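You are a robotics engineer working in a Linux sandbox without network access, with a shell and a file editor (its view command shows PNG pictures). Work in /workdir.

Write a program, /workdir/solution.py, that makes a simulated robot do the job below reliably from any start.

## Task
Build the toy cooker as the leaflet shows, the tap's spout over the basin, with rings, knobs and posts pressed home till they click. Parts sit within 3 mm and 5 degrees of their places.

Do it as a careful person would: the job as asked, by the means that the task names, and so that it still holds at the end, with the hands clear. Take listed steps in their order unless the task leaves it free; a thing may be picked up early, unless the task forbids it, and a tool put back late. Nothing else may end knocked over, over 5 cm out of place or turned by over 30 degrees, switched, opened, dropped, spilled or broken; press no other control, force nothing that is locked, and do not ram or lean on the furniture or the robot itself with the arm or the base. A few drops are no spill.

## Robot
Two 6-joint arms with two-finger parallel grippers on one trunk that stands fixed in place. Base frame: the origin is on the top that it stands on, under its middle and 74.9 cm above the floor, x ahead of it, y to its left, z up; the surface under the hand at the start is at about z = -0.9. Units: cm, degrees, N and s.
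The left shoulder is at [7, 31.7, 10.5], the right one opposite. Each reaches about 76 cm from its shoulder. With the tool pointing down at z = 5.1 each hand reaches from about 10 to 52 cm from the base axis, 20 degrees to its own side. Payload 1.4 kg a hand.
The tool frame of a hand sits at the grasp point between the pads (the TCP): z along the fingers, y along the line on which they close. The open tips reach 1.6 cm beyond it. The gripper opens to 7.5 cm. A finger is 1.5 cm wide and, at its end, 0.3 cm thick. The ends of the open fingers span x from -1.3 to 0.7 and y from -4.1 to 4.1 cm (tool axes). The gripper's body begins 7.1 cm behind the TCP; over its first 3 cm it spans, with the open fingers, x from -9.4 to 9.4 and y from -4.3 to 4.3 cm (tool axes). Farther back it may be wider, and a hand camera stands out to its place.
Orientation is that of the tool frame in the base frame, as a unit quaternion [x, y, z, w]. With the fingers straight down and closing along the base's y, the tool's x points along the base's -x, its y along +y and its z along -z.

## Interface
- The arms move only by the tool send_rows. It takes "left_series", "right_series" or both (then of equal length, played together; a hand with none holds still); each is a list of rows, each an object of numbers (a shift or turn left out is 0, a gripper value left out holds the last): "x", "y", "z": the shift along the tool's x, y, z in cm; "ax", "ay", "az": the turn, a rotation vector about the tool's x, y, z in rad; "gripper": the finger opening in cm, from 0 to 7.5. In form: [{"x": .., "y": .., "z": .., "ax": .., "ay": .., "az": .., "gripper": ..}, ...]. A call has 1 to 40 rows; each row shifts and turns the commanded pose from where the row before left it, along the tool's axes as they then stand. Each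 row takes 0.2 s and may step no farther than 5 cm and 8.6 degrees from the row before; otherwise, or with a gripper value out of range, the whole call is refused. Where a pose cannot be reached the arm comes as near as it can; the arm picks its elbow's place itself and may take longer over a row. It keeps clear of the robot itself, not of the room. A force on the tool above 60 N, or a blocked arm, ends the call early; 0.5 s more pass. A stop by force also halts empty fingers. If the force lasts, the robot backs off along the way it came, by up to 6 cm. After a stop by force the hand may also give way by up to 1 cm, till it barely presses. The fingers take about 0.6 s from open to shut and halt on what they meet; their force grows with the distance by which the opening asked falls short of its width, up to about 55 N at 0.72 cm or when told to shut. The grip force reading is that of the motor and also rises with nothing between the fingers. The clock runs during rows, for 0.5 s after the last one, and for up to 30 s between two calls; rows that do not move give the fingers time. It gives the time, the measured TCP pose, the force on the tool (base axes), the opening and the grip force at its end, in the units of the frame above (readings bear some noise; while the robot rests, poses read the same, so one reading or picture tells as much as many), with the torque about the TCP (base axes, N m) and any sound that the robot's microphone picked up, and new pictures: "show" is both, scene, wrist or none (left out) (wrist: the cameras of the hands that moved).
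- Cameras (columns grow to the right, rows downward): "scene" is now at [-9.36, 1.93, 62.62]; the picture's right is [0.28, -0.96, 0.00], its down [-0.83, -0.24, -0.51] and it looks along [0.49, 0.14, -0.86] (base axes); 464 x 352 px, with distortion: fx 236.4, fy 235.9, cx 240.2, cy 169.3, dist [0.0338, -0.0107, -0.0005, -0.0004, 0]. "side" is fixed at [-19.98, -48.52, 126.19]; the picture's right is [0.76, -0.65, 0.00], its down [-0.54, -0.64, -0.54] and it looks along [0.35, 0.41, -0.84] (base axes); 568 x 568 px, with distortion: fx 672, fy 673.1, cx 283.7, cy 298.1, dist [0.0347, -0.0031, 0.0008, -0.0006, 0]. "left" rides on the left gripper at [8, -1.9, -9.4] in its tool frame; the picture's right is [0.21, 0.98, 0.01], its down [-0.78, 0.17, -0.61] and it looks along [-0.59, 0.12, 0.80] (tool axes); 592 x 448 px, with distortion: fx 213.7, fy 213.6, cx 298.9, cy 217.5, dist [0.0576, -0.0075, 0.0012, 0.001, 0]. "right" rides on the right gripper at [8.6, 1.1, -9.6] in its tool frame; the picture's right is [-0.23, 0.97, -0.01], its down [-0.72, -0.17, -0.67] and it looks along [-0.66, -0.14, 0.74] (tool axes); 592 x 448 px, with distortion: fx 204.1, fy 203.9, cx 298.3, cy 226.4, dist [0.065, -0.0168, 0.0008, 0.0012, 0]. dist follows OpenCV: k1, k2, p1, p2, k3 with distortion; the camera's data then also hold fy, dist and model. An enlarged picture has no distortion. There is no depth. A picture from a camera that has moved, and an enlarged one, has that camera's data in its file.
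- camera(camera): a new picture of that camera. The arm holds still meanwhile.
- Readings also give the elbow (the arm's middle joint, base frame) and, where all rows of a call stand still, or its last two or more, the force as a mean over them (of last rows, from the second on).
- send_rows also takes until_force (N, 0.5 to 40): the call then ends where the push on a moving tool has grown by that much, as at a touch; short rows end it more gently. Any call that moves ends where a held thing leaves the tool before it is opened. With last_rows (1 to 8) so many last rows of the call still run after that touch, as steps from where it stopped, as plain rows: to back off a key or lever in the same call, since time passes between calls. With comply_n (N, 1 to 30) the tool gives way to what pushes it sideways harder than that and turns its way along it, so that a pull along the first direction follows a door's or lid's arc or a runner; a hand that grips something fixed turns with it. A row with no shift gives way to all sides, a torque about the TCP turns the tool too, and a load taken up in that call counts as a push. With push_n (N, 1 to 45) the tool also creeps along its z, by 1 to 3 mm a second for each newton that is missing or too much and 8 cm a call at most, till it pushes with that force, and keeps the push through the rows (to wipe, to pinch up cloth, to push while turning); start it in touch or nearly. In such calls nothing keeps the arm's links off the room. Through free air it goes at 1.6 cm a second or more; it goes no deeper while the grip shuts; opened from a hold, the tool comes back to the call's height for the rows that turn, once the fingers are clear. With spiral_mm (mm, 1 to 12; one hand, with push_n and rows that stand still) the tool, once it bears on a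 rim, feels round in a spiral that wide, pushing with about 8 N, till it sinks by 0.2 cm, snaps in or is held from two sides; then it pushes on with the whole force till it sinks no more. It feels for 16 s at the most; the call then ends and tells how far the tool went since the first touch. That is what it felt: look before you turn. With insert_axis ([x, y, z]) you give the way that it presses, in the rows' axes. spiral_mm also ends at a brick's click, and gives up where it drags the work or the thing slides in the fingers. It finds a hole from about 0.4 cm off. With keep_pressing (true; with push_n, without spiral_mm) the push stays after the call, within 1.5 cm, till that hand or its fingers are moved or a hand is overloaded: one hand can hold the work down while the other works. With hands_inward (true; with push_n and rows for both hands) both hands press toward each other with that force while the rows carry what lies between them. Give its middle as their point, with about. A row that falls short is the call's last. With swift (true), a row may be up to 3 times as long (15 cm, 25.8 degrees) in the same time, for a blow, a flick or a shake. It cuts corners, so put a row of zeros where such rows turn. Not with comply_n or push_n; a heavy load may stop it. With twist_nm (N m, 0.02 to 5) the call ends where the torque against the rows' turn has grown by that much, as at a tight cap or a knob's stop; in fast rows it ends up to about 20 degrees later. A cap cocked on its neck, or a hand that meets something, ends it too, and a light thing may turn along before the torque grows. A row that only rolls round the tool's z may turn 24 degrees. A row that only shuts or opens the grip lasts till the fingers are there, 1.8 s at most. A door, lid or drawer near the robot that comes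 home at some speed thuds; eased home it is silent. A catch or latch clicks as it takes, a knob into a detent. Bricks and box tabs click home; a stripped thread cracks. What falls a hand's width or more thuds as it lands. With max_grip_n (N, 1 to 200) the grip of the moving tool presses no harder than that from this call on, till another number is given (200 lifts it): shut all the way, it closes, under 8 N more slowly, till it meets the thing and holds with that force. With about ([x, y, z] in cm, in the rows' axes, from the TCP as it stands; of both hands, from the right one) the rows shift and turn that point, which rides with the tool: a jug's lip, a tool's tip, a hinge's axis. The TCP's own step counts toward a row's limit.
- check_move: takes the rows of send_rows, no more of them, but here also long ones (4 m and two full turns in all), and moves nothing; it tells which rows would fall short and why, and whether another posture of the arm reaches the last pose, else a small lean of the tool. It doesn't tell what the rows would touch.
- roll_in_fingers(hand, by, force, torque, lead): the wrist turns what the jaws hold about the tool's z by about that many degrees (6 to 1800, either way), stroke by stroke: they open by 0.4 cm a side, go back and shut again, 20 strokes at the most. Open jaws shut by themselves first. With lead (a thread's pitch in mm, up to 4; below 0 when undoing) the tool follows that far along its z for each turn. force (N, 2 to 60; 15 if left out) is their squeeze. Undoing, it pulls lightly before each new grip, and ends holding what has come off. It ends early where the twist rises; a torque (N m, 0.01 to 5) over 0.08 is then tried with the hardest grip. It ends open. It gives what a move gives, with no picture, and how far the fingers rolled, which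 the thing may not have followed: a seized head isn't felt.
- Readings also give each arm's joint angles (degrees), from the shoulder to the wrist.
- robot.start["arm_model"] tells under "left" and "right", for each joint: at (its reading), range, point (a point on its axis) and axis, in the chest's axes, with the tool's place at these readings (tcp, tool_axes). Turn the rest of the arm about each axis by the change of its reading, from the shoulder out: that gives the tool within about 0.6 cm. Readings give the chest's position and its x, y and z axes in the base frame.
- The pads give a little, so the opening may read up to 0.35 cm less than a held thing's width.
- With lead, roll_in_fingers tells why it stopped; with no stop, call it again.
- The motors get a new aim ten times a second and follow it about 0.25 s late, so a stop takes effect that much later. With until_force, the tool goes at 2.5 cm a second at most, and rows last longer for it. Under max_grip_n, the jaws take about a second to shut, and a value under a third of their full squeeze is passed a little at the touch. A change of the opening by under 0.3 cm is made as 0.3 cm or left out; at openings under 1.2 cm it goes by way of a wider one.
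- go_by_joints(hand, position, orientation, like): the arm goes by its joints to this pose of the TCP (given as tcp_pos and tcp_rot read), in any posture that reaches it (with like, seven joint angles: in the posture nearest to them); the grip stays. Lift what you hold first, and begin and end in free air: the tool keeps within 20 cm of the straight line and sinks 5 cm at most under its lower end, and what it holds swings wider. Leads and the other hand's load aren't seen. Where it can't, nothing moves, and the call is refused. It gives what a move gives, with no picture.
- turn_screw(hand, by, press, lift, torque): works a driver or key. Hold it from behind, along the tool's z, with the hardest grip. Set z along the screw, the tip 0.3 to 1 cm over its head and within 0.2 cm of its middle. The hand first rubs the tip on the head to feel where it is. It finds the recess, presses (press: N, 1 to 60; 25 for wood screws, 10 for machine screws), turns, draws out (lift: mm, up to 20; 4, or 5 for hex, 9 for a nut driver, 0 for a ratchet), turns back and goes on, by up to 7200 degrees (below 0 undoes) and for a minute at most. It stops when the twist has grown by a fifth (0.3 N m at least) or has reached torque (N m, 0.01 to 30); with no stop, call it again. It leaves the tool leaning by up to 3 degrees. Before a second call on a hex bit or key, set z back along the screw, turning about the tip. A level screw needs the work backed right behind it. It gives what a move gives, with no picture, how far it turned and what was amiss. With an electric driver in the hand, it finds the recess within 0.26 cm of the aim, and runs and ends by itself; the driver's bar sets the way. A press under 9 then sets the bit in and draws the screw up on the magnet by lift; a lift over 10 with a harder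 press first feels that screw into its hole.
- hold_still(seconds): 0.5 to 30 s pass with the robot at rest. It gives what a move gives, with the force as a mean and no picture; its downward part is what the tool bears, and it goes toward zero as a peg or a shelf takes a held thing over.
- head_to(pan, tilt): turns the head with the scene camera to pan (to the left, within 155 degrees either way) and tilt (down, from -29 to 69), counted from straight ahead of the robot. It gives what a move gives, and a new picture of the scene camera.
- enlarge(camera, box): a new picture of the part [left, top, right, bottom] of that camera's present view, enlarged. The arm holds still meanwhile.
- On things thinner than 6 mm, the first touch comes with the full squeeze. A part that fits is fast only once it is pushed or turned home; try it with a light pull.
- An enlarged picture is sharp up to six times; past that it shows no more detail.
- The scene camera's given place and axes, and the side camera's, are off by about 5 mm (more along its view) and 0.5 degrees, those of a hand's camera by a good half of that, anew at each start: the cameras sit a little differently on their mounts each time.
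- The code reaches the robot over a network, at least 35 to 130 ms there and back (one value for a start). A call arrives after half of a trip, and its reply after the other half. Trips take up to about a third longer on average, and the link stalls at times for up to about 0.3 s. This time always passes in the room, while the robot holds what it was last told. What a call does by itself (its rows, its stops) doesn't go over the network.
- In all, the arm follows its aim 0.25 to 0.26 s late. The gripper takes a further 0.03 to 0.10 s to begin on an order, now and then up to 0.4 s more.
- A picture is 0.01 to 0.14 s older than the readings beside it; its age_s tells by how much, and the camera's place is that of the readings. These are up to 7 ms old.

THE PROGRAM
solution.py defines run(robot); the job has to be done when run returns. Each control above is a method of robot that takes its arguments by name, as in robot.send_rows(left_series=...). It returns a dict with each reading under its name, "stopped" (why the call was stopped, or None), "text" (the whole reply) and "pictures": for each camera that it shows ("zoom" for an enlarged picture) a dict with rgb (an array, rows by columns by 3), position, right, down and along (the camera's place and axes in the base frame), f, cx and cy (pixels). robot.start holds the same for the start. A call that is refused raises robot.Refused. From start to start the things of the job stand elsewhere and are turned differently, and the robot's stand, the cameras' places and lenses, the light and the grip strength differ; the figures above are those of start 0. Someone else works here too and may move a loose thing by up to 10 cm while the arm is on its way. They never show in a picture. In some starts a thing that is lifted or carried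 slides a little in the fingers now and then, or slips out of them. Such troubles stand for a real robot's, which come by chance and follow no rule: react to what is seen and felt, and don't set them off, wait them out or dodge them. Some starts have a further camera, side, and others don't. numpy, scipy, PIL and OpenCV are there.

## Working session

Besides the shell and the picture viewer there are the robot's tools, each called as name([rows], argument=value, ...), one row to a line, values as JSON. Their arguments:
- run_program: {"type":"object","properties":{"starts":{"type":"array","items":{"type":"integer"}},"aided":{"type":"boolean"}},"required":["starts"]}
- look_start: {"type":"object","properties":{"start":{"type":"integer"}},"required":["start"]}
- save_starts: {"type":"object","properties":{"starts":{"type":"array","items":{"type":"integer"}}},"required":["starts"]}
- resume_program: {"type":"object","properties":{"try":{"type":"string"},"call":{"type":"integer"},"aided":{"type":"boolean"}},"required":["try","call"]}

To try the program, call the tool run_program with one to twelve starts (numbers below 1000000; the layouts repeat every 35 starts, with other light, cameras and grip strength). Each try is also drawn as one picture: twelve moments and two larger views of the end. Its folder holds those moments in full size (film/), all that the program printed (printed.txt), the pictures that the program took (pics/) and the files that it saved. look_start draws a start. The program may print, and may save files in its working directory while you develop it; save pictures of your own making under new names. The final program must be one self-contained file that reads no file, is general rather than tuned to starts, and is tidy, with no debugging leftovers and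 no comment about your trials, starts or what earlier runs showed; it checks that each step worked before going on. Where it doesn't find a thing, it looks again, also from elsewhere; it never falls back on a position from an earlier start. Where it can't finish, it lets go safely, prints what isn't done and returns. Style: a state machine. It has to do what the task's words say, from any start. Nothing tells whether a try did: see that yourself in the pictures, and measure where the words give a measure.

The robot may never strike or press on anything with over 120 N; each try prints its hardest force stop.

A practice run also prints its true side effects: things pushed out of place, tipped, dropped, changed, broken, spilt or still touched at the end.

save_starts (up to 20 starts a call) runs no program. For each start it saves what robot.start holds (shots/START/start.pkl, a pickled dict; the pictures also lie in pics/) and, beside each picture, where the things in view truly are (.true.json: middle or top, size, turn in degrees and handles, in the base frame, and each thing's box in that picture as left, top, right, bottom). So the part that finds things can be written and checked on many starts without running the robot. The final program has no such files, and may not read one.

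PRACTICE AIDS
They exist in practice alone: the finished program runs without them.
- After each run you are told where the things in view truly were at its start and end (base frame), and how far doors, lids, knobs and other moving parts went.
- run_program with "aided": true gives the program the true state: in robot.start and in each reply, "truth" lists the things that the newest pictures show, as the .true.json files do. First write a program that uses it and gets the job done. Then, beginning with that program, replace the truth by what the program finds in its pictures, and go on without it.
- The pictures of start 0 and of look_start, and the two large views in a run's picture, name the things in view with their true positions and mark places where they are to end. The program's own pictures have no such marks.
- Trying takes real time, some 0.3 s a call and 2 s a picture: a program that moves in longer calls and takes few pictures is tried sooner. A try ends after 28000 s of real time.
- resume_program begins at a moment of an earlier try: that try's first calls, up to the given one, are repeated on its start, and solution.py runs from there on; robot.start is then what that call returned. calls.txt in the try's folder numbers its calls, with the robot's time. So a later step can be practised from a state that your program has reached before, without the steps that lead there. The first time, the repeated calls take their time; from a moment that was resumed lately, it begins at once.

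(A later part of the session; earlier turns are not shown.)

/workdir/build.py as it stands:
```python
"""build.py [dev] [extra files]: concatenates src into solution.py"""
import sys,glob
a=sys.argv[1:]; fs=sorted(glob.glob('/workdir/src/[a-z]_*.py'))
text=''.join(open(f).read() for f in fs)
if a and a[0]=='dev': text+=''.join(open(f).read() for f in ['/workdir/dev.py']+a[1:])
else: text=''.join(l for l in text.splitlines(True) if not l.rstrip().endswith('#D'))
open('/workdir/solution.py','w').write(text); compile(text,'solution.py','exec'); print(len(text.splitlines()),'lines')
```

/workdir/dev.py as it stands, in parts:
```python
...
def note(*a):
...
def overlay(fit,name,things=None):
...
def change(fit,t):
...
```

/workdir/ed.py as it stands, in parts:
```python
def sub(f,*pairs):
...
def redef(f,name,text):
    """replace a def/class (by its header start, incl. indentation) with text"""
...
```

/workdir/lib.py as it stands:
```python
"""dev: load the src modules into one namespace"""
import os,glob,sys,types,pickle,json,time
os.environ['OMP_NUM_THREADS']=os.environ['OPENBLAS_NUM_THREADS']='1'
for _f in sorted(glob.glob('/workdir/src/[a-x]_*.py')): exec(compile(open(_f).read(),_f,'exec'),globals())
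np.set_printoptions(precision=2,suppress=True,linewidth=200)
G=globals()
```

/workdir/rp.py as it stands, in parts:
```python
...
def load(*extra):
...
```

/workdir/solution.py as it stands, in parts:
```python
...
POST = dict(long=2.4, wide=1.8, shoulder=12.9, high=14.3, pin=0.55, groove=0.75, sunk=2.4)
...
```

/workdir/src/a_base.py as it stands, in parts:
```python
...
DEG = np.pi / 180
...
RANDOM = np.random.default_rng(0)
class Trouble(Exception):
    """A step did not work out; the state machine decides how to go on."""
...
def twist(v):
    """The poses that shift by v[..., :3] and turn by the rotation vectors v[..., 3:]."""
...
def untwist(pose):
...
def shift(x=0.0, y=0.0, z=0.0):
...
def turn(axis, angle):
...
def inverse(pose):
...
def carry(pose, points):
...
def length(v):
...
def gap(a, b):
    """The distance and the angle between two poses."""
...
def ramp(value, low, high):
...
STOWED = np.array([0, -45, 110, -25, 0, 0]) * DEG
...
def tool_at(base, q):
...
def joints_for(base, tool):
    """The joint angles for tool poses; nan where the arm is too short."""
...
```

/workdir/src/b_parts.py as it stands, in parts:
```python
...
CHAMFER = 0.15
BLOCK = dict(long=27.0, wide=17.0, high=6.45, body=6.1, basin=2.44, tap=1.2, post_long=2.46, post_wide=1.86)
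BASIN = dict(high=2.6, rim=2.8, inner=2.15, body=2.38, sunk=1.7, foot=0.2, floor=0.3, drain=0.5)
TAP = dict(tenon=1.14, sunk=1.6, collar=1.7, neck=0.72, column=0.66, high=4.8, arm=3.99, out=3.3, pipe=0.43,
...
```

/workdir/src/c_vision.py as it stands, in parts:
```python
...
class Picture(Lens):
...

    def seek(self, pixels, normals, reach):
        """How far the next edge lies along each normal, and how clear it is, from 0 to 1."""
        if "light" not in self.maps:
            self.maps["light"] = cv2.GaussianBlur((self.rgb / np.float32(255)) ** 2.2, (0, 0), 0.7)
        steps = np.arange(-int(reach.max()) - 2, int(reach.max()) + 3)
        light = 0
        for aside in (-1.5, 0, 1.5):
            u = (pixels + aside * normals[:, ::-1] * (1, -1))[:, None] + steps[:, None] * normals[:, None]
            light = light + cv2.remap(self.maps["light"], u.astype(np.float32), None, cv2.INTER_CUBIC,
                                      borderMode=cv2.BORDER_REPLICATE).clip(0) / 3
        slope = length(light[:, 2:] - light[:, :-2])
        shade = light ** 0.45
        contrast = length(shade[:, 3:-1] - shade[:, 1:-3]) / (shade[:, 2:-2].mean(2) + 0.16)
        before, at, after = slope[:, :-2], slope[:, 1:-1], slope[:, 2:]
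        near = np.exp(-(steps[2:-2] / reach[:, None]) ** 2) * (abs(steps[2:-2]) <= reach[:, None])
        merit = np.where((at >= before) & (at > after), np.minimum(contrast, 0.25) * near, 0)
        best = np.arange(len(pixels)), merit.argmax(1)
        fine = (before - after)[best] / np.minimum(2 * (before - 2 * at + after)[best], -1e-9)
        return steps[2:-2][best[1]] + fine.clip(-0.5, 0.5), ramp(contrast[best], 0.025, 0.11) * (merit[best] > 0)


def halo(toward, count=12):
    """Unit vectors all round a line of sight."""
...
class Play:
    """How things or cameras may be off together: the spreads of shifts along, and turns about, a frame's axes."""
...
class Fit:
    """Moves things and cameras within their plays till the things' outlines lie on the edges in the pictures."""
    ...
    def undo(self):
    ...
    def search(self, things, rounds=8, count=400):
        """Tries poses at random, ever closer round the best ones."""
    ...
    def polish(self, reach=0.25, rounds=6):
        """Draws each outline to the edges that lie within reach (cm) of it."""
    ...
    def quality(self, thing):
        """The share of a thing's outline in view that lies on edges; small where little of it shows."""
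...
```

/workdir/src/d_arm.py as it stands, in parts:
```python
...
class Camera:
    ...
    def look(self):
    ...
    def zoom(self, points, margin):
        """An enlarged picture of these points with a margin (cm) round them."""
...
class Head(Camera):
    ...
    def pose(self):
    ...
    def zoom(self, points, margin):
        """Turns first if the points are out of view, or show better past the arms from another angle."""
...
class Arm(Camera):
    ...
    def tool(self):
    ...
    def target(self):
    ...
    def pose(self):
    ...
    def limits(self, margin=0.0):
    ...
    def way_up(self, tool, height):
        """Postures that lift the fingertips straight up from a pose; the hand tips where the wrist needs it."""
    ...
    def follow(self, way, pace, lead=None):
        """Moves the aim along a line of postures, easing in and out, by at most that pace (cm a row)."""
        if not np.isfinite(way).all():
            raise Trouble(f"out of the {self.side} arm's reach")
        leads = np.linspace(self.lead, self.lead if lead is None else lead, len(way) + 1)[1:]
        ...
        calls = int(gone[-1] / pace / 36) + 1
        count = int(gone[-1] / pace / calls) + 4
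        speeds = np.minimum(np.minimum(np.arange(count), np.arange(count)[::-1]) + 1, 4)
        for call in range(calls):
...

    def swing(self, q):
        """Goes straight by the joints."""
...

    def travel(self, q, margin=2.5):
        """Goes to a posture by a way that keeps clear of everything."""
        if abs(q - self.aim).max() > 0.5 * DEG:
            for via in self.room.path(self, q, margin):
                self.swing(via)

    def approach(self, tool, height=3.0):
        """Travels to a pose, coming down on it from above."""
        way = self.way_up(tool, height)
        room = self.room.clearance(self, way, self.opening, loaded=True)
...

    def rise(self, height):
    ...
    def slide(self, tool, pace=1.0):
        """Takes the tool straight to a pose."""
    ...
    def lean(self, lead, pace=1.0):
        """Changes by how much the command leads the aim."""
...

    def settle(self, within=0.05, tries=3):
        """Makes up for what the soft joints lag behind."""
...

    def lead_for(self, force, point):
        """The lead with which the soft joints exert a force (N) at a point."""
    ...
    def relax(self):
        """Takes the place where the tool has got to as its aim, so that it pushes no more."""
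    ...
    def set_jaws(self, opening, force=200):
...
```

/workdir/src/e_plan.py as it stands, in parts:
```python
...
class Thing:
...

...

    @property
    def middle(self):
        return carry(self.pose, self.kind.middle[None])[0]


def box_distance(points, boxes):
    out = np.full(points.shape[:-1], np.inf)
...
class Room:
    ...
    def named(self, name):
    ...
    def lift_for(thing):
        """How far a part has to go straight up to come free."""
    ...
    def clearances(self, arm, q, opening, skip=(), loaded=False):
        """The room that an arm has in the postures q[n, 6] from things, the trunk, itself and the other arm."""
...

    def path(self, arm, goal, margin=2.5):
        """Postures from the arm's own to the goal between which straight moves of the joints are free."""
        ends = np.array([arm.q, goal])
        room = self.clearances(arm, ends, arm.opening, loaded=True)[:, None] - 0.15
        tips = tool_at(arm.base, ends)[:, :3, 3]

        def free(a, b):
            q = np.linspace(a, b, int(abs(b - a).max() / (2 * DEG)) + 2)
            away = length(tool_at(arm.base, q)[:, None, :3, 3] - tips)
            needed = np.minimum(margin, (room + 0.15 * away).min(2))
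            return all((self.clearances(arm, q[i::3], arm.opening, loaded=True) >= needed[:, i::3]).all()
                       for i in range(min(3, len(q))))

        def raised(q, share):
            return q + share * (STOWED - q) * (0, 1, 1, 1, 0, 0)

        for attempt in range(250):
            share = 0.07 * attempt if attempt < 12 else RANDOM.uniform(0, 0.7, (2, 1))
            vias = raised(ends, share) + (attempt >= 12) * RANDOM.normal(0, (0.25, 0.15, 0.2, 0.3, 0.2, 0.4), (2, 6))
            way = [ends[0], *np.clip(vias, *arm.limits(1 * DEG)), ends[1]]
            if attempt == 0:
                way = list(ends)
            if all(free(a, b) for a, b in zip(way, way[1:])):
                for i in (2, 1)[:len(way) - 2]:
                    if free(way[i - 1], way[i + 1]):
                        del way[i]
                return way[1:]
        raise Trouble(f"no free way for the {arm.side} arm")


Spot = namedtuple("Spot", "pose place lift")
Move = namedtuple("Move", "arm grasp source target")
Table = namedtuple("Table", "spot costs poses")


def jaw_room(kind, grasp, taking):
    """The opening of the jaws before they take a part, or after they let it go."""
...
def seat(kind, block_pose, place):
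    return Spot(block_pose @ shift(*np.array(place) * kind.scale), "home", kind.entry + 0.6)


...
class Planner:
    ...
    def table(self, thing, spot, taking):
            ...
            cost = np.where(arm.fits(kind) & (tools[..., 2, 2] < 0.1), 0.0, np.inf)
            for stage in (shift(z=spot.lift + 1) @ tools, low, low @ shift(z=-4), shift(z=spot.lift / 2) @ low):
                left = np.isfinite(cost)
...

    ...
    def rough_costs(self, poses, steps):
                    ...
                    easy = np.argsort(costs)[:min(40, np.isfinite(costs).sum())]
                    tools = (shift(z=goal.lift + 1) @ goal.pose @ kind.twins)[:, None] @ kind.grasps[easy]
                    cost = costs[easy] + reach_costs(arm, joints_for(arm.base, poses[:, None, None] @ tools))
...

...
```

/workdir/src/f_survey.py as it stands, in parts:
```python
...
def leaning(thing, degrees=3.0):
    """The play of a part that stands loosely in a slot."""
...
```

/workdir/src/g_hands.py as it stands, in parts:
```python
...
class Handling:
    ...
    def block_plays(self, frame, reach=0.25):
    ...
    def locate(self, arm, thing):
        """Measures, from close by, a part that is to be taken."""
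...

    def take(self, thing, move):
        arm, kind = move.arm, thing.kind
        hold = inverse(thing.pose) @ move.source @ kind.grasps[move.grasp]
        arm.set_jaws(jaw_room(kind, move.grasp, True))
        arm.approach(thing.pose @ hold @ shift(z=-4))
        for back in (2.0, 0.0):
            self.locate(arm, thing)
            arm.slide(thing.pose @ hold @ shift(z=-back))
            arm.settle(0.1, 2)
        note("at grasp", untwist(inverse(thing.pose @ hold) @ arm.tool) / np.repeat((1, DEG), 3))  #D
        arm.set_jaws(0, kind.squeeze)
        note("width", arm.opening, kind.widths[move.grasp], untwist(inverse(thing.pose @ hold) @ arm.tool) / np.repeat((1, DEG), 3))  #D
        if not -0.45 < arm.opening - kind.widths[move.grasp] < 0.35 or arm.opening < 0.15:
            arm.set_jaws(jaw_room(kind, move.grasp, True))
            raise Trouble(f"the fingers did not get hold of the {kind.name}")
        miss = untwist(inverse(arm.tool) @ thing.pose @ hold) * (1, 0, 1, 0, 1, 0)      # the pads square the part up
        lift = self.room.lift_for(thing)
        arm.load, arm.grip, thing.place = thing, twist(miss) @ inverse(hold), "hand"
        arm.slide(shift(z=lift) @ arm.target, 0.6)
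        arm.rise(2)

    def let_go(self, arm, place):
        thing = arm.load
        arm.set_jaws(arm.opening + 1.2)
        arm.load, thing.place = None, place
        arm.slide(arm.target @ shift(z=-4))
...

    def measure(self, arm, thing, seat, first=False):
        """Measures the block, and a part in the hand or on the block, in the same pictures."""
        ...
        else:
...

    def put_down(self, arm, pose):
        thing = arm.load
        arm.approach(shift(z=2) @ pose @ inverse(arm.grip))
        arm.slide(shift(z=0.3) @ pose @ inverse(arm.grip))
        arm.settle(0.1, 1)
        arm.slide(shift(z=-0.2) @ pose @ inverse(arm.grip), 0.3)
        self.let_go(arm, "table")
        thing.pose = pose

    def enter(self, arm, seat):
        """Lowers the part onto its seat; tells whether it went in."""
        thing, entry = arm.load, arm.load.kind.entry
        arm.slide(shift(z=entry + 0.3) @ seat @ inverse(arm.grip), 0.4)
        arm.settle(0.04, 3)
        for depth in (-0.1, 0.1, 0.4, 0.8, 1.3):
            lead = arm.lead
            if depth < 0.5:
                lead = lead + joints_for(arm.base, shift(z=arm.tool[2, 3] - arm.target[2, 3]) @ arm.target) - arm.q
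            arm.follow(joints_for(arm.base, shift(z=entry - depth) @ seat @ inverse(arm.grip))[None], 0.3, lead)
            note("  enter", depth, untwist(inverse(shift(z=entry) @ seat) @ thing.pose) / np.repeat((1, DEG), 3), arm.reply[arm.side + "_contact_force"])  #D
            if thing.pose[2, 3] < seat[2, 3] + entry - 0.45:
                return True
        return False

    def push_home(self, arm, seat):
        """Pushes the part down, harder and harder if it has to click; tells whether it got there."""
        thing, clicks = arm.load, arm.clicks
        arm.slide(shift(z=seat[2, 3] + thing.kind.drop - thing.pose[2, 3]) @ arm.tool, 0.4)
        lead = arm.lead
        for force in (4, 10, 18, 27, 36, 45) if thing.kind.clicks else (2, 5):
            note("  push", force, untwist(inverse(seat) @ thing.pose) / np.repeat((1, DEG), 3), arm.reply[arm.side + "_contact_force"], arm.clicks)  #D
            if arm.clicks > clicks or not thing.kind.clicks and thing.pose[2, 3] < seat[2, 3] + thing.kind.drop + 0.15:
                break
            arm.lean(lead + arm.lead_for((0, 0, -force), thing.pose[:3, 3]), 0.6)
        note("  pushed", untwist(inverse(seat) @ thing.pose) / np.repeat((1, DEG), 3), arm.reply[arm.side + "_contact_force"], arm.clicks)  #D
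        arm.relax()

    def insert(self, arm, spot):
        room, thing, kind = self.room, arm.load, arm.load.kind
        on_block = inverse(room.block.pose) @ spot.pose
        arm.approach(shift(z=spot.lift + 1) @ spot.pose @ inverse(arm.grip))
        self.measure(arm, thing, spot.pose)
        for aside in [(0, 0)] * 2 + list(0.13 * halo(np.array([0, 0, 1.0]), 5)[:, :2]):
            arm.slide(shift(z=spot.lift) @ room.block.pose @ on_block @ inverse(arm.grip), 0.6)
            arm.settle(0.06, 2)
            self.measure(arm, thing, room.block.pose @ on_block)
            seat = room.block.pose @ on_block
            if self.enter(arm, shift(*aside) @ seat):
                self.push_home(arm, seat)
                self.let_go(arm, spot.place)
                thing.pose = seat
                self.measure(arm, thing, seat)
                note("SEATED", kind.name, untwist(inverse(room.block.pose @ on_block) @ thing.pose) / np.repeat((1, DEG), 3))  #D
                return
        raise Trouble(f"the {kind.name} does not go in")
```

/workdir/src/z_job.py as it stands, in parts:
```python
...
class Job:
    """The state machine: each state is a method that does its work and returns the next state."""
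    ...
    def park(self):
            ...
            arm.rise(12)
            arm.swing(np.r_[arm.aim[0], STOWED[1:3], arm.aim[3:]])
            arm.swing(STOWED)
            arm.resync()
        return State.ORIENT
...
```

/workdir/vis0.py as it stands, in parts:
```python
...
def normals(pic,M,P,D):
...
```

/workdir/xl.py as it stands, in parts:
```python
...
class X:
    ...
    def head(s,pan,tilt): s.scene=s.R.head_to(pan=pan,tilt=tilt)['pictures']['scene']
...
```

View /workdir/v/a.png

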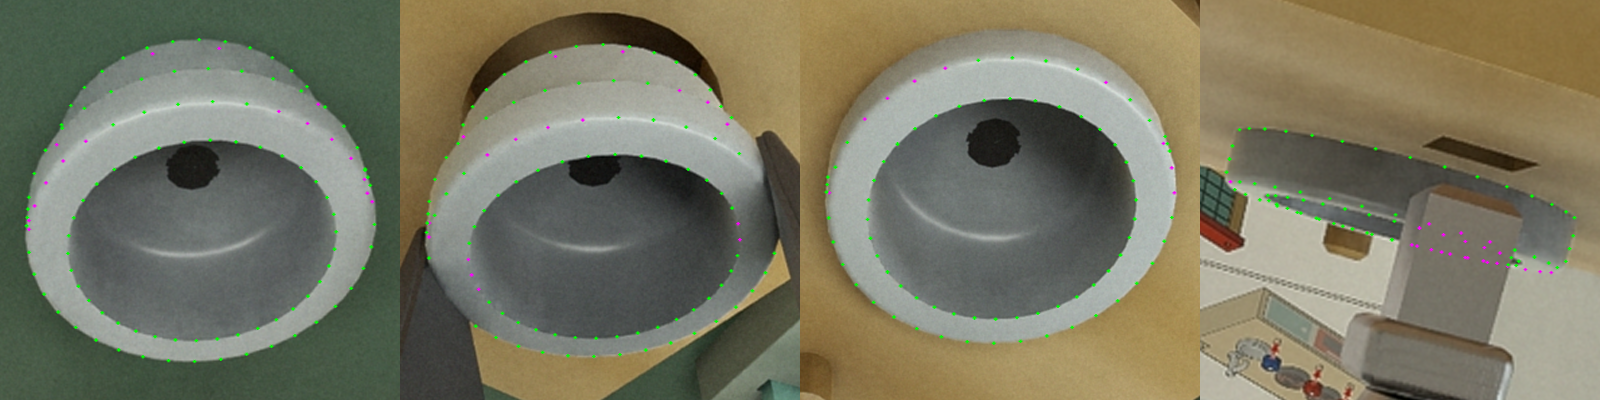

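```bash
cd /workdir && python3 - <<'EOF'
from ed import *
sub('b','body=2.38, sunk=1.7, foot=0.2, floor=0.3, drain=0.5)','body=2.39, sunk=1.8, foot=0.28)','high=6.45','high=6.5')
# edge orientation check
redef('c','    def seek','''
    def seek(self, pixels, normals, reach):
        """How far the next edge lies along each normal, and how clear and square to it that is, from 0 to 1."""
        if "light" not in self.maps:
            self.maps["light"] = cv2.GaussianBlur((self.rgb / np.float32(255)) ** 2.2, (0, 0), 0.7)
        steps = np.arange(-int(reach.max()) - 2, int(reach.max()) + 3)
        lines = [(pixels + aside * normals[:, ::-1] * (1, -1))[:, None] + steps[:, None] * normals[:, None]
                 for aside in (-2, 0, 2)]
        lines = np.array([cv2.remap(self.maps["light"], line.astype(np.float32), None, cv2.INTER_CUBIC,
                                    borderMode=cv2.BORDER_REPLICATE) for line in lines]).clip(0)
        rises = lines[:, :, 2:] - lines[:, :, :-2]
        slope, shade = length(rises.mean(0)), lines.mean(0) ** 0.45
        before, at, after = slope[:, :-2], slope[:, 1:-1], slope[:, 2:]
        skew = length(lines[0] - lines[2])[:, 2:-2] / (2 * at + 1e-6)
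        contrast = length(shade[:, 3:-1] - shade[:, 1:-3]) / (shade[:, 2:-2].mean(2) + 0.16)
        contrast = np.minimum(contrast, 0.25) * ramp(skew, 0.65, 0.25)
        near = np.exp(-(steps[2:-2] / reach[:, None]) ** 2) * (abs(steps[2:-2]) <= reach[:, None])
        merit = np.where((at >= before) & (at > after), contrast * near, 0)
        best = np.arange(len(pixels)), merit.argmax(1)
        fine = (before - after)[best] / np.minimum(2 * (before - 2 * at + after)[best], -1e-9)
        return steps[2:-2][best[1]] + fine.clip(-0.5, 0.5), ramp(contrast[best], 0.025, 0.11) * (merit[best] > 0)
''')
redef('e','    def path','''
    def path(self, arm, goal, margin=2.5):
        """Free lines of postures that lead from the arm's own to the goal, with the hand as low as may be."""
        ends = np.array([arm.aim, goal])
        room = self.clearances(arm, ends, arm.opening, loaded=True)[:, None] - 0.15
        tips = tool_at(arm.base, ends)[:, :3, 3]

        def free(q):
            away = length(tool_at(arm.base, q)[:, None, :3, 3] - tips)
            needed = np.minimum(margin, (room + 0.15 * away).min(2))
            return all((self.clearances(arm, q[i::3], arm.opening, loaded=True) >= needed[:, i::3]).all()
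                       for i in range(3))

        def line(a, b):
            return np.linspace(a, b, int(abs(b - a).max() / (2 * DEG)) + 12)

        straight, (low, high) = tool_at(arm.base, line(*ends)), arm.limits(0.5 * DEG)
        shares = np.linspace(0, 1, len(straight))
        for hump in (0, 2, 4, 7, 10, 14, 19):
            heights = tips[0, 2] + shares * (tips[1, 2] - tips[0, 2]) + hump * (1 - (2 * shares - 1) ** 8)
            q = np.clip(joints_for(arm.base, shift(z=(heights - straight[:, 2, 3]).clip(0)) @ straight),
                        np.minimum(low, ends.min(0)), np.maximum(high, ends.max(0)))
            if (abs(np.diff([ends[0], *q, goal], axis=0)) < 12 * DEG).all() and free(q):
                return [q]
        for attempt in range(250):
            share = 0.07 * attempt if attempt < 12 else RANDOM.uniform(0, 0.7, (2, 1))
            vias = ends + share * (STOWED - ends) * (0, 1, 1, 1, 0, 0)
            vias += (attempt >= 12) * RANDOM.normal(0, (0.25, 0.15, 0.2, 0.3, 0.2, 0.4), (2, 6))
            way = [ends[0], *np.clip(vias, low, high), goal]
            if all(free(line(a, b)) for a, b in zip(way, way[1:])):
                for i in (2, 1):
                    if free(line(way[i - 1], way[i + 1])):
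                        del way[i]
                return [line(a, b) for a, b in zip(way, way[1:])]
        raise Trouble(f"no free way for the {arm.side} arm")
''')
sub('d','''        count = int(gone[-1] / pace / calls) + 4
''','''        count = int(min(gone[-1] / pace / calls + 4, 2 * gone[-1] / pace + 2))
''')
redef('d','    def swing','''
    def swing(self, way):
        self.follow(way[1:], 2.6 if self.load else 4.0, np.zeros(6))
''')
redef('d','    def travel','''
    def travel(self, q, margin=2.5):
        """Goes to a posture by a way that keeps clear of everything."""
        if not np.isfinite(q).all():
            raise Trouble(f"out of the {self.side} arm's reach")
        if abs(q - self.aim).max() > 0.5 * DEG:
            for way in self.room.path(self, q, margin):
                self.swing(way)
''')
redef('d','    def approach','''
    def hover(self, tool, height=10.0):
        """Travels to a place above a pose where the hand is well clear of everything."""
        way = self.way_up(tool, height)
        room = self.room.clearances(self, np.nan_to_num(way), self.opening, loaded=True)[0]
        self.travel(way[(np.minimum(room, 3) - 0.01 * abs(np.arange(len(way)) - 3)).argmax()])

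    def descend(self, tool):
        """Comes down on a pose from above."""
        self.follow(self.way_up(tool, self.target[2, 3] - tool[2, 3])[::-1], 1.0)
''')
redef('d','    def settle','''
    def settle(self, within, tries):
        """Makes up for what the soft joints lag behind."""
        for _ in range(tries):
            distance, angle = gap(self.tool, self.target)
            if distance + 3 * angle > within:
                self.lean(np.clip(self.lead + self.aim - self.q, -4 * DEG, 4 * DEG))

    def stray(self):
        """The change of posture that would undo what the tool has turned and gone sideways from its aim."""
        return joints_for(self.base, shift(z=self.tool[2, 3] - self.target[2, 3]) @ self.target) - self.q

    def step_down(self, depth):
        self.follow(joints_for(self.base, shift(z=-depth) @ self.target)[None], 0.6, self.lead + 0.8 * self.stray())
''')
sub('z','''            arm.swing(np.r_[arm.aim[0], STOWED[1:3], arm.aim[3:]])
            arm.swing(STOWED)
''','''            for q in np.r_[arm.aim[0], STOWED[1:3], arm.aim[3:]], STOWED:
                arm.swing(np.linspace(arm.aim, q, 60))
''')
redef('g','    def take','''
    def take(self, thing, move):
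        arm, kind = move.arm, thing.kind
        hold = inverse(thing.pose) @ move.source @ kind.grasps[move.grasp]
        arm.set_jaws(jaw_room(kind, move.grasp, True))
        arm.hover(thing.pose @ hold @ shift(z=-3.5))
        self.locate(arm, thing)
        arm.descend(thing.pose @ hold @ shift(z=-3.5))
        arm.slide(thing.pose @ hold @ shift(z=-2))
        arm.settle(0.15, 1)
        self.locate(arm, thing)
        arm.slide(thing.pose @ hold)
        arm.settle(0.1, 3)
        note("at grasp", untwist(inverse(thing.pose @ hold) @ arm.tool) / np.repeat((1, DEG), 3))  #D
        arm.set_jaws(0, kind.squeeze)
        note("width", arm.opening, kind.widths[move.grasp], untwist(inverse(thing.pose @ hold) @ arm.tool) / np.repeat((1, DEG), 3))  #D
        if not -0.45 < arm.opening - kind.widths[move.grasp] < 0.35 or arm.opening < 0.15:
            arm.set_jaws(jaw_room(kind, move.grasp, True))
            raise Trouble(f"the fingers did not get hold of the {kind.name}")
        miss = untwist(inverse(arm.tool) @ thing.pose @ hold) * (1, 0, 1, 0, 1, 0)      # the pads square the part up
        lift = self.room.lift_for(thing)
        arm.load, arm.grip, thing.place = thing, twist(miss) @ inverse(hold), "hand"
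        arm.slide(shift(z=lift) @ arm.target, 0.6)
        arm.rise(2)
''')
redef('g','    def measure','''
    def guides(self, kind):
        """The parts on the block that take a part of this kind."""
        return [post for post in self.room.named("post") if post.place == "home" and kind.name in ("board", "plank")]

    def seat_for(self, kind, on_block):
        """Where a part has to go, which for the board and the plank follows the tops of the posts."""
        block, posts = self.room.block, self.guides(kind)
        if len(posts) < 2:
            return block.pose @ on_block
        left, right = sorted(((inverse(block.pose) @ post.pose @ shift(z=POST["shoulder"] * kind.scale))[:3, 3]
                              for post in posts), key=lambda top: top[0])
        middle = shift(*(left + right)[:2] / 2) @ turn(Z, np.arctan2(*(right - left)[1::-1]))
        return block.pose @ middle @ shift(*-on_block[:2, 3]) @ on_block

    def measure(self, arm, thing, on_block):
        """Measures the block, and a part in the hand or on the block, in the same pictures."""
        room, kind, guides = self.room, thing.kind, self.guides(thing.kind)
        near = np.vstack([carry(pose, kind.corners) for pose in (thing.pose, room.block.pose @ on_block)])
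        pictures = [arm.look(), arm.zoom(near[near[:, 2] < near[:, 2].min() + 11], 1.2), self.head.zoom(near, 3)]
        plays = self.block_plays(arm.tool) + [leaning(post, 0.4) for post in guides]
        plays.append(Play(pictures[-1:], room.block.pose, 0.25, 0.3))
        if thing.place == "hand":
            plays.append(Play([thing], arm.tool, (0.15, 0.06, 0.15), (0.8, 2.5, 0.8)))
        else:
            plays.append(Play([thing], thing.pose @ shift(z=kind.entry / 2), (0.1, 0.1, 0.3), 1.5))
        fit = Fit(pictures, [room.block, thing] + guides, plays, room.things)
        fit.search([room.block], 6).search([thing], 6).polish(0.15)
        note("measure q %.2f %.2f n %d %d" % (fit.quality(room.block), fit.quality(thing), len(fit.matches[room.block]), len(fit.matches[thing])), "blk", change(fit, room.block), "part", change(fit, thing)); overlay(fit, "%03d_measure" % pictures[0].call)  #D
        if fit.quality(room.block) < 0.4:
            fit.undo()
            raise Trouble("the block is not where it was")
        if thing.place == "hand":
            arm.grip = inverse(arm.tool) @ thing.pose
        return fit.quality(thing)
''')
redef('g','    def put_down','''
    def put_down(self, arm, pose):
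        thing = arm.load
        arm.hover(shift(z=2) @ pose @ inverse(arm.grip))
        arm.descend(shift(z=0.5) @ pose @ inverse(arm.grip))
        for _ in range(3):
            arm.step_down(0.35)
        self.let_go(arm, "table")
        thing.pose = pose
''')
redef('g','    def enter','''
    def enter(self, arm, seat):
        """Lowers the part onto its seat in small steps; tells whether it went in."""
        thing, mouth = arm.load, shift(z=arm.load.kind.entry) @ seat
        arm.slide(shift(z=0.75) @ mouth @ inverse(arm.grip), 0.4)
        for _ in range(22):
            height = thing.pose[2, 3] - mouth[2, 3]
            note("  enter", untwist(inverse(mouth) @ thing.pose) / np.repeat((1, DEG), 3), "%.2f" % (arm.tool[2, 3] - arm.target[2, 3]), arm.force)  #D
            if height < -0.45 or arm.tool[2, 3] - arm.target[2, 3] > 1.3:
                break
            arm.step_down(0.15 if height > 0.1 else 0.3)
        return height < -0.45
''')
redef('g','    def push_home','''
    def push_home(self, arm, seat):
        """Pushes the part down, harder and harder if it has to click; tells whether it got there."""
        thing, kind, clicks = arm.load, arm.load.kind, arm.clicks
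        arm.relax()
        for _ in range(30):
            height = thing.pose[2, 3] - seat[2, 3] - kind.drop
            note("  lower", untwist(inverse(seat) @ thing.pose) / np.repeat((1, DEG), 3), "%.2f" % (arm.tool[2, 3] - arm.target[2, 3]), arm.force)  #D
            if height < 0 or arm.tool[2, 3] - arm.target[2, 3] > 1.0:
                break
            arm.step_down(np.clip(height, 0.4, 0.9))
        if kind.clicks:
            arm.relax()
            for force in (6, 12, 19, 26, 33, 40, 46, 50):
                more = np.clip(arm.force + (0, 0, -force), (-3, -3, -9), 3) * (0.6, 0.6, 1)
                arm.lean(arm.lead + 0.8 * arm.stray() + arm.lead_for(more, thing.pose[:3, 3]), 0.6)
                note("  push", force, untwist(inverse(seat) @ thing.pose) / np.repeat((1, DEG), 3), arm.force, arm.reply[arm.side + "_moment"], arm.clicks - clicks)  #D
                if arm.clicks > clicks:
                    break
        arm.relax()
''')
redef('g','    def insert','''
    def insert(self, arm, spot):
        room, thing, kind = self.room, arm.load, arm.load.kind
        on_block = inverse(room.block.pose) @ spot.pose
        arm.hover(shift(z=spot.lift) @ spot.pose @ inverse(arm.grip), 4)
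        self.measure(arm, thing, on_block)
        for aside in [(0, 0)] * 2 + list(0.16 * halo(np.array([0, 0, 1.0]), 5)[:, :2]):
            arm.descend(shift(z=spot.lift) @ self.seat_for(kind, on_block) @ inverse(arm.grip))
            self.measure(arm, thing, on_block)
            seat = self.seat_for(kind, on_block)
            if self.enter(arm, shift(*aside) @ seat):
                self.push_home(arm, seat)
                self.let_go(arm, spot.place)
                thing.pose = seat
                self.measure(arm, thing, on_block)
                note("SEATED", kind.name, untwist(inverse(room.block.pose @ on_block) @ thing.pose) / np.repeat((1, DEG), 3))  #D
                return
            arm.relax()
            arm.rise(2)
        raise Trouble(f"the {kind.name} does not go in")
''')
sub('e','"home", kind.entry + 0.6)','"home", kind.entry + 1.1)','shift(z=spot.lift + 1) @ tools','shift(z=spot.lift + 0.5) @ tools','goal.lift + 1)','goal.lift + 0.5)')
sub('d','''    @property
    def mount(self):''','''    @property
    def force(self):
        return np.array(self.reply[self.side + "_contact_force"])

    @property
    def mount(self):''')
EOF
cat tplan.py | head -50
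```

```text
from lib import *
from tr import truth
def world(s):
    Tt=truth(s); g=lambda n:[x for x in Tt if x['name']==n]
    b=g('toy cooker block')[0]; sc=b['size'][0]/27; z0=b['foot_top_z'][0]; K=make_kinds(sc); room=Room(); room.table=z0
    def at(t,kind,lie=0,dz=0,dy=0): return shift(*t['centre'][:2],z0+dz)@turn(Z,(t['yaw']+dy)*DEG)
    names={'toy cooker block':'block','parts rest':'rest','toy sink basin':'basin','toy tap':'tap','toy hob ring':'ring','red toy knob':'red knob','blue toy knob':'blue knob','grooved post':'post','tiled back board':'board','red toy plank':'plank'}
    H=np.zeros(room.CELLS[:2]); P=grid(np.arange(room.CELLS[0]),np.arange(room.CELLS[1]),[0])+room.CORNER
    for t in Tt:
        if t['name'] in names:
            k=K[names[t['name']]]; M=at(t,k)
            if k.name in('post','board'): room.things.append(Thing(k,shift(z=.6*sc)@M,'rest'))
            else: room.things.append(Thing(k,M@k.lies[(2 if s==8 else s%2) if k.name=='tap' else 0]))
        elif t['name']=='leaflet': room.things.append(Thing(make_leaflet(t['size'][0]/42),at(t,0)))
        else:
            l=carry(inverse(at(t,0)),P); H[((abs(l[:,0])<t['size'][0]/2)&(abs(l[:,1])<t['size'][1]/2)).reshape(H.shape)]=t['size'][2]+3
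    room.set_clutter(H)
    R=types.SimpleNamespace(start=pickle.load(open(f"/workdir/shots/{s}/start.pkl","rb"))); room.arms=[Arm(R,room,h) for h in ARM_BASES]
    for a in room.arms: a.read_q=a.aim=STOWED
    return room,K,sc
if __name__=='__main__':
  for s in (map(int,sys.argv[1:]) if sys.argv[1:] else range(35)):
    t0=time.time(); room,K,sc=world(s); pl=Planner(room); blk=[t for t in room.things if t.kind.name=='block'][0]; out=[]
    c0=pl.building_cost(blk,blk.pose,STEPS); P=pl.better_stand(blk,STEPS); pre='%3.0f'%c0
    if P is not None:
        c,arm,g,aside=pl.drag(blk,P); pre+='>%2.0f %s(%3.0f,%3.0f,%3.0f)%s'%(pl.building_cost(blk,P,STEPS,aside),arm.side[0],*(P-blk.pose)[:2,3],np.degrees(heading(inverse(blk.pose)@P)),''.join(t.kind.name[:2] for t in aside))
        for t in aside:
            c,m=pl.way_aside(t,[Thing(blk.kind,p) for p in blend(blk.pose,P,np.linspace(0,1,4))],{})
            if np.isfinite(c): t.pose=m.target.pose
            else: pre+='!'
        blk.pose=P
    t1=time.time()-t0; B=blk.pose
    for name,p in STEPS:
        goal=seat(K[name],B,p); cand=[t for t in room.things if t.kind.name==name and t.place!='home']
        rs=[(pl.route(t,goal,{}),t) for t in cand]; r,t=min(rs,key=lambda r:r[0][0])
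        if np.isfinite(r[0]): m=r[1]; out.append('%s%s%.0f/%d'%(m.arm.side[0].upper(),{'home':'','table':'t','socket':'s'}[m.target.place],r[0],np.degrees(np.arccos(-K[name].grasps[m.grasp][2,2]))))
        else: out.append('**'+name[:5])
        t.pose=goal.pose; t.place='home'
    print('%2d %-28s'%(s,pre),' '.join('%-5s'%o for o in out),'%.0f/%.0fs'%(t1,time.time()-t0),flush=True)
```

```bash
cd /workdir && python3 - <<'EOF'
from ed import *
sub('g','''        arm.relax()
        for _ in range(30):''','''        arm.slide(shift(*(thing.pose - seat)[:3, 3]) @ seat @ inverse(arm.grip))
        for _ in range(30):''','''            arm.relax()
            for force in''','''            arm.slide(shift(*(thing.pose - seat)[:3, 3]) @ seat @ inverse(arm.grip))
            for force in''')
EOF
(python3 tplan.py $(seq 0 2 34) > /tmp/p0.txt &  python3 tplan.py $(seq 1 2 34) > /tmp/p1.txt; wait); cat /tmp/p0.txt /tmp/p1.txt | sort -n
```

```text
 0  70>37 l( -4, -4, 45)re      L2/24 Lt13/93 L2/7  L2/7  L2/7  L2/0  Rt7/10 L1/19 L1/19 L1/27 Rt8/17 13/20s
 1 111>58 l( -4, 16,-60)        L1/0  Lt17/92 L2/7  L2/0  L2/7  L2/0  L2/0  L2/40 **post L2/41 L2/24 25/28s
 2  98>61 r(-16,  0,-15)re      R1/0  **tap L3/15 R2/7  L2/0  R2/7  R2/0  L1/19 L2/19 L2/34 R3/31 33/36s
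 3  33                          R1/7  Rs11/61 R2/0  R2/0  R2/0  R2/15 R2/0  L1/19 L2/30 L2/48 R3/38 3/6s
 4  72>32 l( -8,-12, -0)ri      L2/24 Lt17/108 L3/15 R2/7  L2/7  L2/7  R2/0  L1/19 L1/30 L2/34 R3/38 13/16s
 5  31                          R1/0  Lt9/108 R2/0  R2/7  R2/0  R2/0  R2/0  L1/19 L3/30 L2/34 R2/24 3/7s
 6  61>28 r( -8,  8, 15)tabl!   R1/0  Lt18/92 R2/15 R2/0  L2/7  R2/0  R2/0  L1/10 L1/30 L2/34 R2/31 17/21s
 7  86>33 l(  0, -4, 60)        L1/15 Lt17/68 L2/7  R5/40 L2/0  L2/0  L2/0  L1/19 L2/30 L1/34 L2/24 11/14s
 8  58>27 l( -8,-12,  0)rire    R1/7  L3/46 L2/0  R2/15 L2/7  L2/15 L2/15 L0/19 L1/19 L1/27 R2/24 16/18s
 9  63>31 l(  0,  0,-75)        L1/7  Lt9/93 L2/0  L2/7  L2/0  L5/40 L2/0  L1/19 L1/19 L1/34 L3/31 14/18s
10  43                          R2/24 **tap L2/7  R4/24 R2/7  R4/32 R3/10 L1/19 L2/30 L2/34 Rt8/0 12/16s
11  37                          R2/24 Lt9/108 L3/24 R4/32 L2/0  L2/15 L2/15 L1/19 L2/10 L3/34 L2/31 3/6s
12  29                          R1/7  Lt14/93 R2/0  R2/0  R2/0  R2/0  R2/7  L2/30 L1/10 L2/34 R2/24 3/7s
13  59>29 l(  0,  0, 60)        L2/24 Lt9/78 R2/0  R2/7  R2/0  R2/7  L2/15 L1/19 L1/19 L2/27 R2/24 13/17s
14  62>35 l(  0,  0,-45)        R2/24 Lt17/93 L2/0  L2/15 R2/0  R2/15 R2/15 L1/19 L1/19 L1/27 Rt7/0 13/17s
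15  66>34 l(  0,  0, 45)pl      L1/0  Lt17/73 L2/0  R4/32 L2/7  R2/15 R3/24 L1/19 L2/30 L1/34 Rt7/0 14/19s
16  38                          L2/15 Lt12/123 L2/0  L2/15 R2/7  R5/40 R3/15 L1/19 L1/19 L1/34 Rt12/0 3/7s
17  30                          R2/24 Rt9/78 R2/0  R3/24 R2/0  R2/0  R2/7  R1/19 R2/19 R1/27 R2/24 3/7s
18  82>28 l(  8, -4, 75)plrire  L1/7  **tap L2/0  L2/7  L2/0  L3/15 L2/0  L1/19 L1/19 L1/34 Rt7/0 16/20s
19  86>31 l(  8, -4, 60)        L1/7  Lt15/78 L2/0  L5/40 L3/24 R3/24 L2/0  L1/19 L1/19 L1/27 L2/24 14/17s
20 109>28 r(  8,  8,-60)bata    L2/24 Ls7/52 R2/0  R2/0  R2/0  R2/0  R2/0  R1/19 L1/19 R1/27 R2/24 13/16s
21  35                          R2/10 Ls7/48 R2/0  L2/0  L2/7  R2/15 R2/7  L1/19 L1/19 L2/27 R5/45 3/7s
22  34                          R2/15 Lt16/78 L2/7  R2/0  L2/0  R2/0  R2/0  L1/10 L2/30 L2/34 R3/38 3/6s
23  63>41 l( -4,  0,-30)        R1/15 L4/78 L2/7  L3/24 L2/7  R4/32 R3/24 L2/40 L2/30 L4/41 R3/38 11/13s
24  71>31 r(-16,  8, -0)tari    R1/0  Rs11/52 R2/0  R2/15 R2/0  R4/32 R2/0  L1/10 L3/19 L1/27 R2/24 14/17s
25  30                          R1/15 Rt9/78 R2/0  R2/0  R2/0  R2/0  R2/0  L1/19 L2/30 L2/27 R2/24 3/6s
26  56                          R1/7  Rt16/92 R2/0  R2/0  R2/0  R2/0  R2/0  L1/19 L3/48 L2/41 **plank 11/14s
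27  33                          L2/24 L4/71 L2/0  R5/32 L2/0  L2/7  L2/0  L1/19 L1/10 L1/27 L3/38 3/5s
28  64>36 l( -4,  4,-15)ta      R2/24 Lt12/78 R2/7  R3/15 R2/0  R2/7  R2/15 L1/19 L2/30 L3/34 Rt9/24 13/17s
29  68>34 r( -8,  0, 60)batari  R1/15 Lt16/68 L2/0  R3/10 L2/7  R2/7  R2/7  L1/19 L1/30 L1/27 Rt8/0 16/20s
30  82>62 l( -8,  0,  0)re      L1/7  **tap L2/0  L2/7  L2/0  L2/0  L2/0  L1/19 L2/30 **board R5/45 29/32s
31  31                          R1/15 L7/61 L2/0  R3/24 R2/0  R3/24 R3/10 L1/19 L2/19 L1/27 R2/24 3/6s
32  59>30 r(  0,  4, 30)ta      R1/0  Rt12/92 R2/7  R2/0  R2/15 R2/0  R2/0  L1/19 L3/19 R2/41 R2/24 14/18s
33  60>34 r( -4, -4, 45)ba      R1/0  Lt14/113 L2/0  R2/7  R2/7  L2/7  L2/0  L1/19 L2/30 L2/34 Rt8/0 13/17s
34  59                          R3/24 **tap L2/0  L3/24 L2/0  L2/0  L2/0  L1/19 L3/48 L1/34 L2/24 11/14s
```

```bash
cd /workdir && cat > x1.py <<'EOF'
_ji=Job.__init__
def _j(s,robot):
    _ji(s,robot)
    if robot.start['truth'][0]['centre'][0]==30.3: del s.steps[1]
Job.__init__=_j
EOF
python3 build.py dev x1.py
```

```text
1956 lines
```

run_program(starts=[12,27], aided=true)

```text
start 12: the program ran to its end; ended at 713 s after 421 calls; force stops 0; side effects: tc post1 is still touched; picture: runs/014_start12/film.png
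truly, at the start (base frame, cm): toy cooker block middle [30.3, -4.2, 2.9], turned 79.0 degrees; toy sink basin middle [32.6, -30.8, 0.4], turned -171.0 degrees; toy tap middle [16.6, 24.1, 0.0], turned 119.0 degrees; tiled back board middle [41.8, 27.1, 4.8], turned 93.0 degrees; red toy plank middle [39.9, -46.5, -0.1], turned 73.0 degrees; toy hob ring middle [23.5, -35.3, -0.1], turned -13.0 degrees; toy hob ring middle [15.4, -53.0, -0.1], turned -151.0 degrees; red toy knob middle [21.3, -43.2, 0.1], turned -25.0 degrees; red toy knob middle [17.1, -22.5, 0.1], turned -119.0 degrees; blue toy knob middle [44.6, -11.2, 0.1], turned -42.0 degrees; grooved post middle [36.3, 35.2, 6.8], turned 93.0 degrees; grooved post middle [37.3, 18.5, 6.8], turned 93.0 degrees; parts rest middle [39.0, 27.0, 0.2], turned -87.0 degrees; leaflet middle [62.4, -16.5, 12.0], turned -99.0 degrees; pencil case middle [53.3, -66.2, 2.4], turned -115.0 degrees; ball of twine middle [77.9, 39.2, 2.6], turned -56.0 degrees
truly, at the end (base frame, cm): toy cooker block middle [30.3, -4.2, 2.9], turned 79.0 degrees; toy sink basin middle [32.2, 2.4, 5.1], turned -122.0 degrees; toy tap middle [16.6, 24.1, 0.0], turned 119.0 degrees; tiled back board middle [41.8, 27.1, 4.8], turned 93.0 degrees; red toy plank middle [39.9, -46.5, -0.1], turned 73.0 degrees; toy hob ring middle [28.3, -12.7, 6.3], turned 21.0 degrees; toy hob ring middle [29.6, -6.1, 6.3], turned -103.0 degrees; red toy knob middle [34.4, -13.9, 6.5], turned 9.0 degrees; red toy knob middle [35.7, -7.3, 6.5], turned -100.0 degrees; blue toy knob middle [37.5, 1.4, 6.5], turned -39.0 degrees; grooved post middle [36.3, 35.2, 6.8], turned 93.0 degrees; grooved post middle [21.3, -14.3, 10.4], turned 79.0 degrees; leaflet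 middle [62.4, -16.5, 12.0], turned -99.0 degrees

start 27: the program ran to its end; ended at 371 s after 209 calls; force stops 0; side effects: tc ring1 is still touched; picture: runs/014_start27/film.png
truly, at the start (base frame, cm): toy cooker block middle [34.0, 19.1, 2.8], turned 169.0 degrees; toy sink basin middle [21.8, -22.1, 0.4], turned -152.0 degrees; toy tap middle [48.1, 44.9, -0.1], turned -63.0 degrees; tiled back board middle [32.3, 51.6, 4.7], turned 103.0 degrees; red toy plank middle [38.6, -17.5, -0.1], turned -98.0 degrees; toy hob ring middle [9.7, 10.3, -0.2], turned -32.0 degrees; toy hob ring middle [49.0, -16.6, -0.2], turned -118.0 degrees; red toy knob middle [25.6, 4.4, 0.1], turned 31.0 degrees; red toy knob middle [39.7, 2.2, 0.1], turned 155.0 degrees; blue toy knob middle [29.4, -2.1, 0.1], turned 72.0 degrees; grooved post middle [26.0, 58.6, 6.6], turned 103.0 degrees; grooved post middle [29.8, 42.5, 6.6], turned -77.0 degrees; pencil case middle [53.4, -40.1, 1.9], turned -130.0 degrees; parts rest middle [30.0, 51.1, 0.2], turned -77.0 degrees; leaflet middle [64.9, 8.4, 12.3], turned -94.0 degrees
truly, at the end (base frame, cm): toy cooker block middle [34.0, 19.1, 2.8], turned 169.0 degrees; toy sink basin middle [27.4, 21.0, 4.9], turned -177.0 degrees; toy tap middle [48.1, 44.9, -0.1], turned -63.0 degrees; tiled back board middle [32.3, 51.6, 4.7], turned 103.0 degrees; red toy plank middle [38.6, -17.5, -0.1], turned -98.0 degrees; toy hob ring middle [42.3, 17.2, 6.2], turned -58.0 degrees; toy hob ring middle [35.8, 18.5, 6.2], turned -83.0 degrees; red toy knob middle [25.6, 4.4, 0.1], turned 31.0 degrees; red toy knob middle [39.7, 2.2, 0.1], turned 155.0 degrees; blue toy knob middle [29.4, -2.1, 0.1],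 turned 72.0 degrees; grooved post middle [26.0, 58.6, 6.6], turned 103.0 degrees; grooved post middle [29.8, 42.5, 6.6], turned -77.0 degrees; leaflet middle [64.9, 8.4, 12.3], turned -94.0 degrees; parts rest middle [30.0, 51.1, 0.2], turned -77.0 degrees
```

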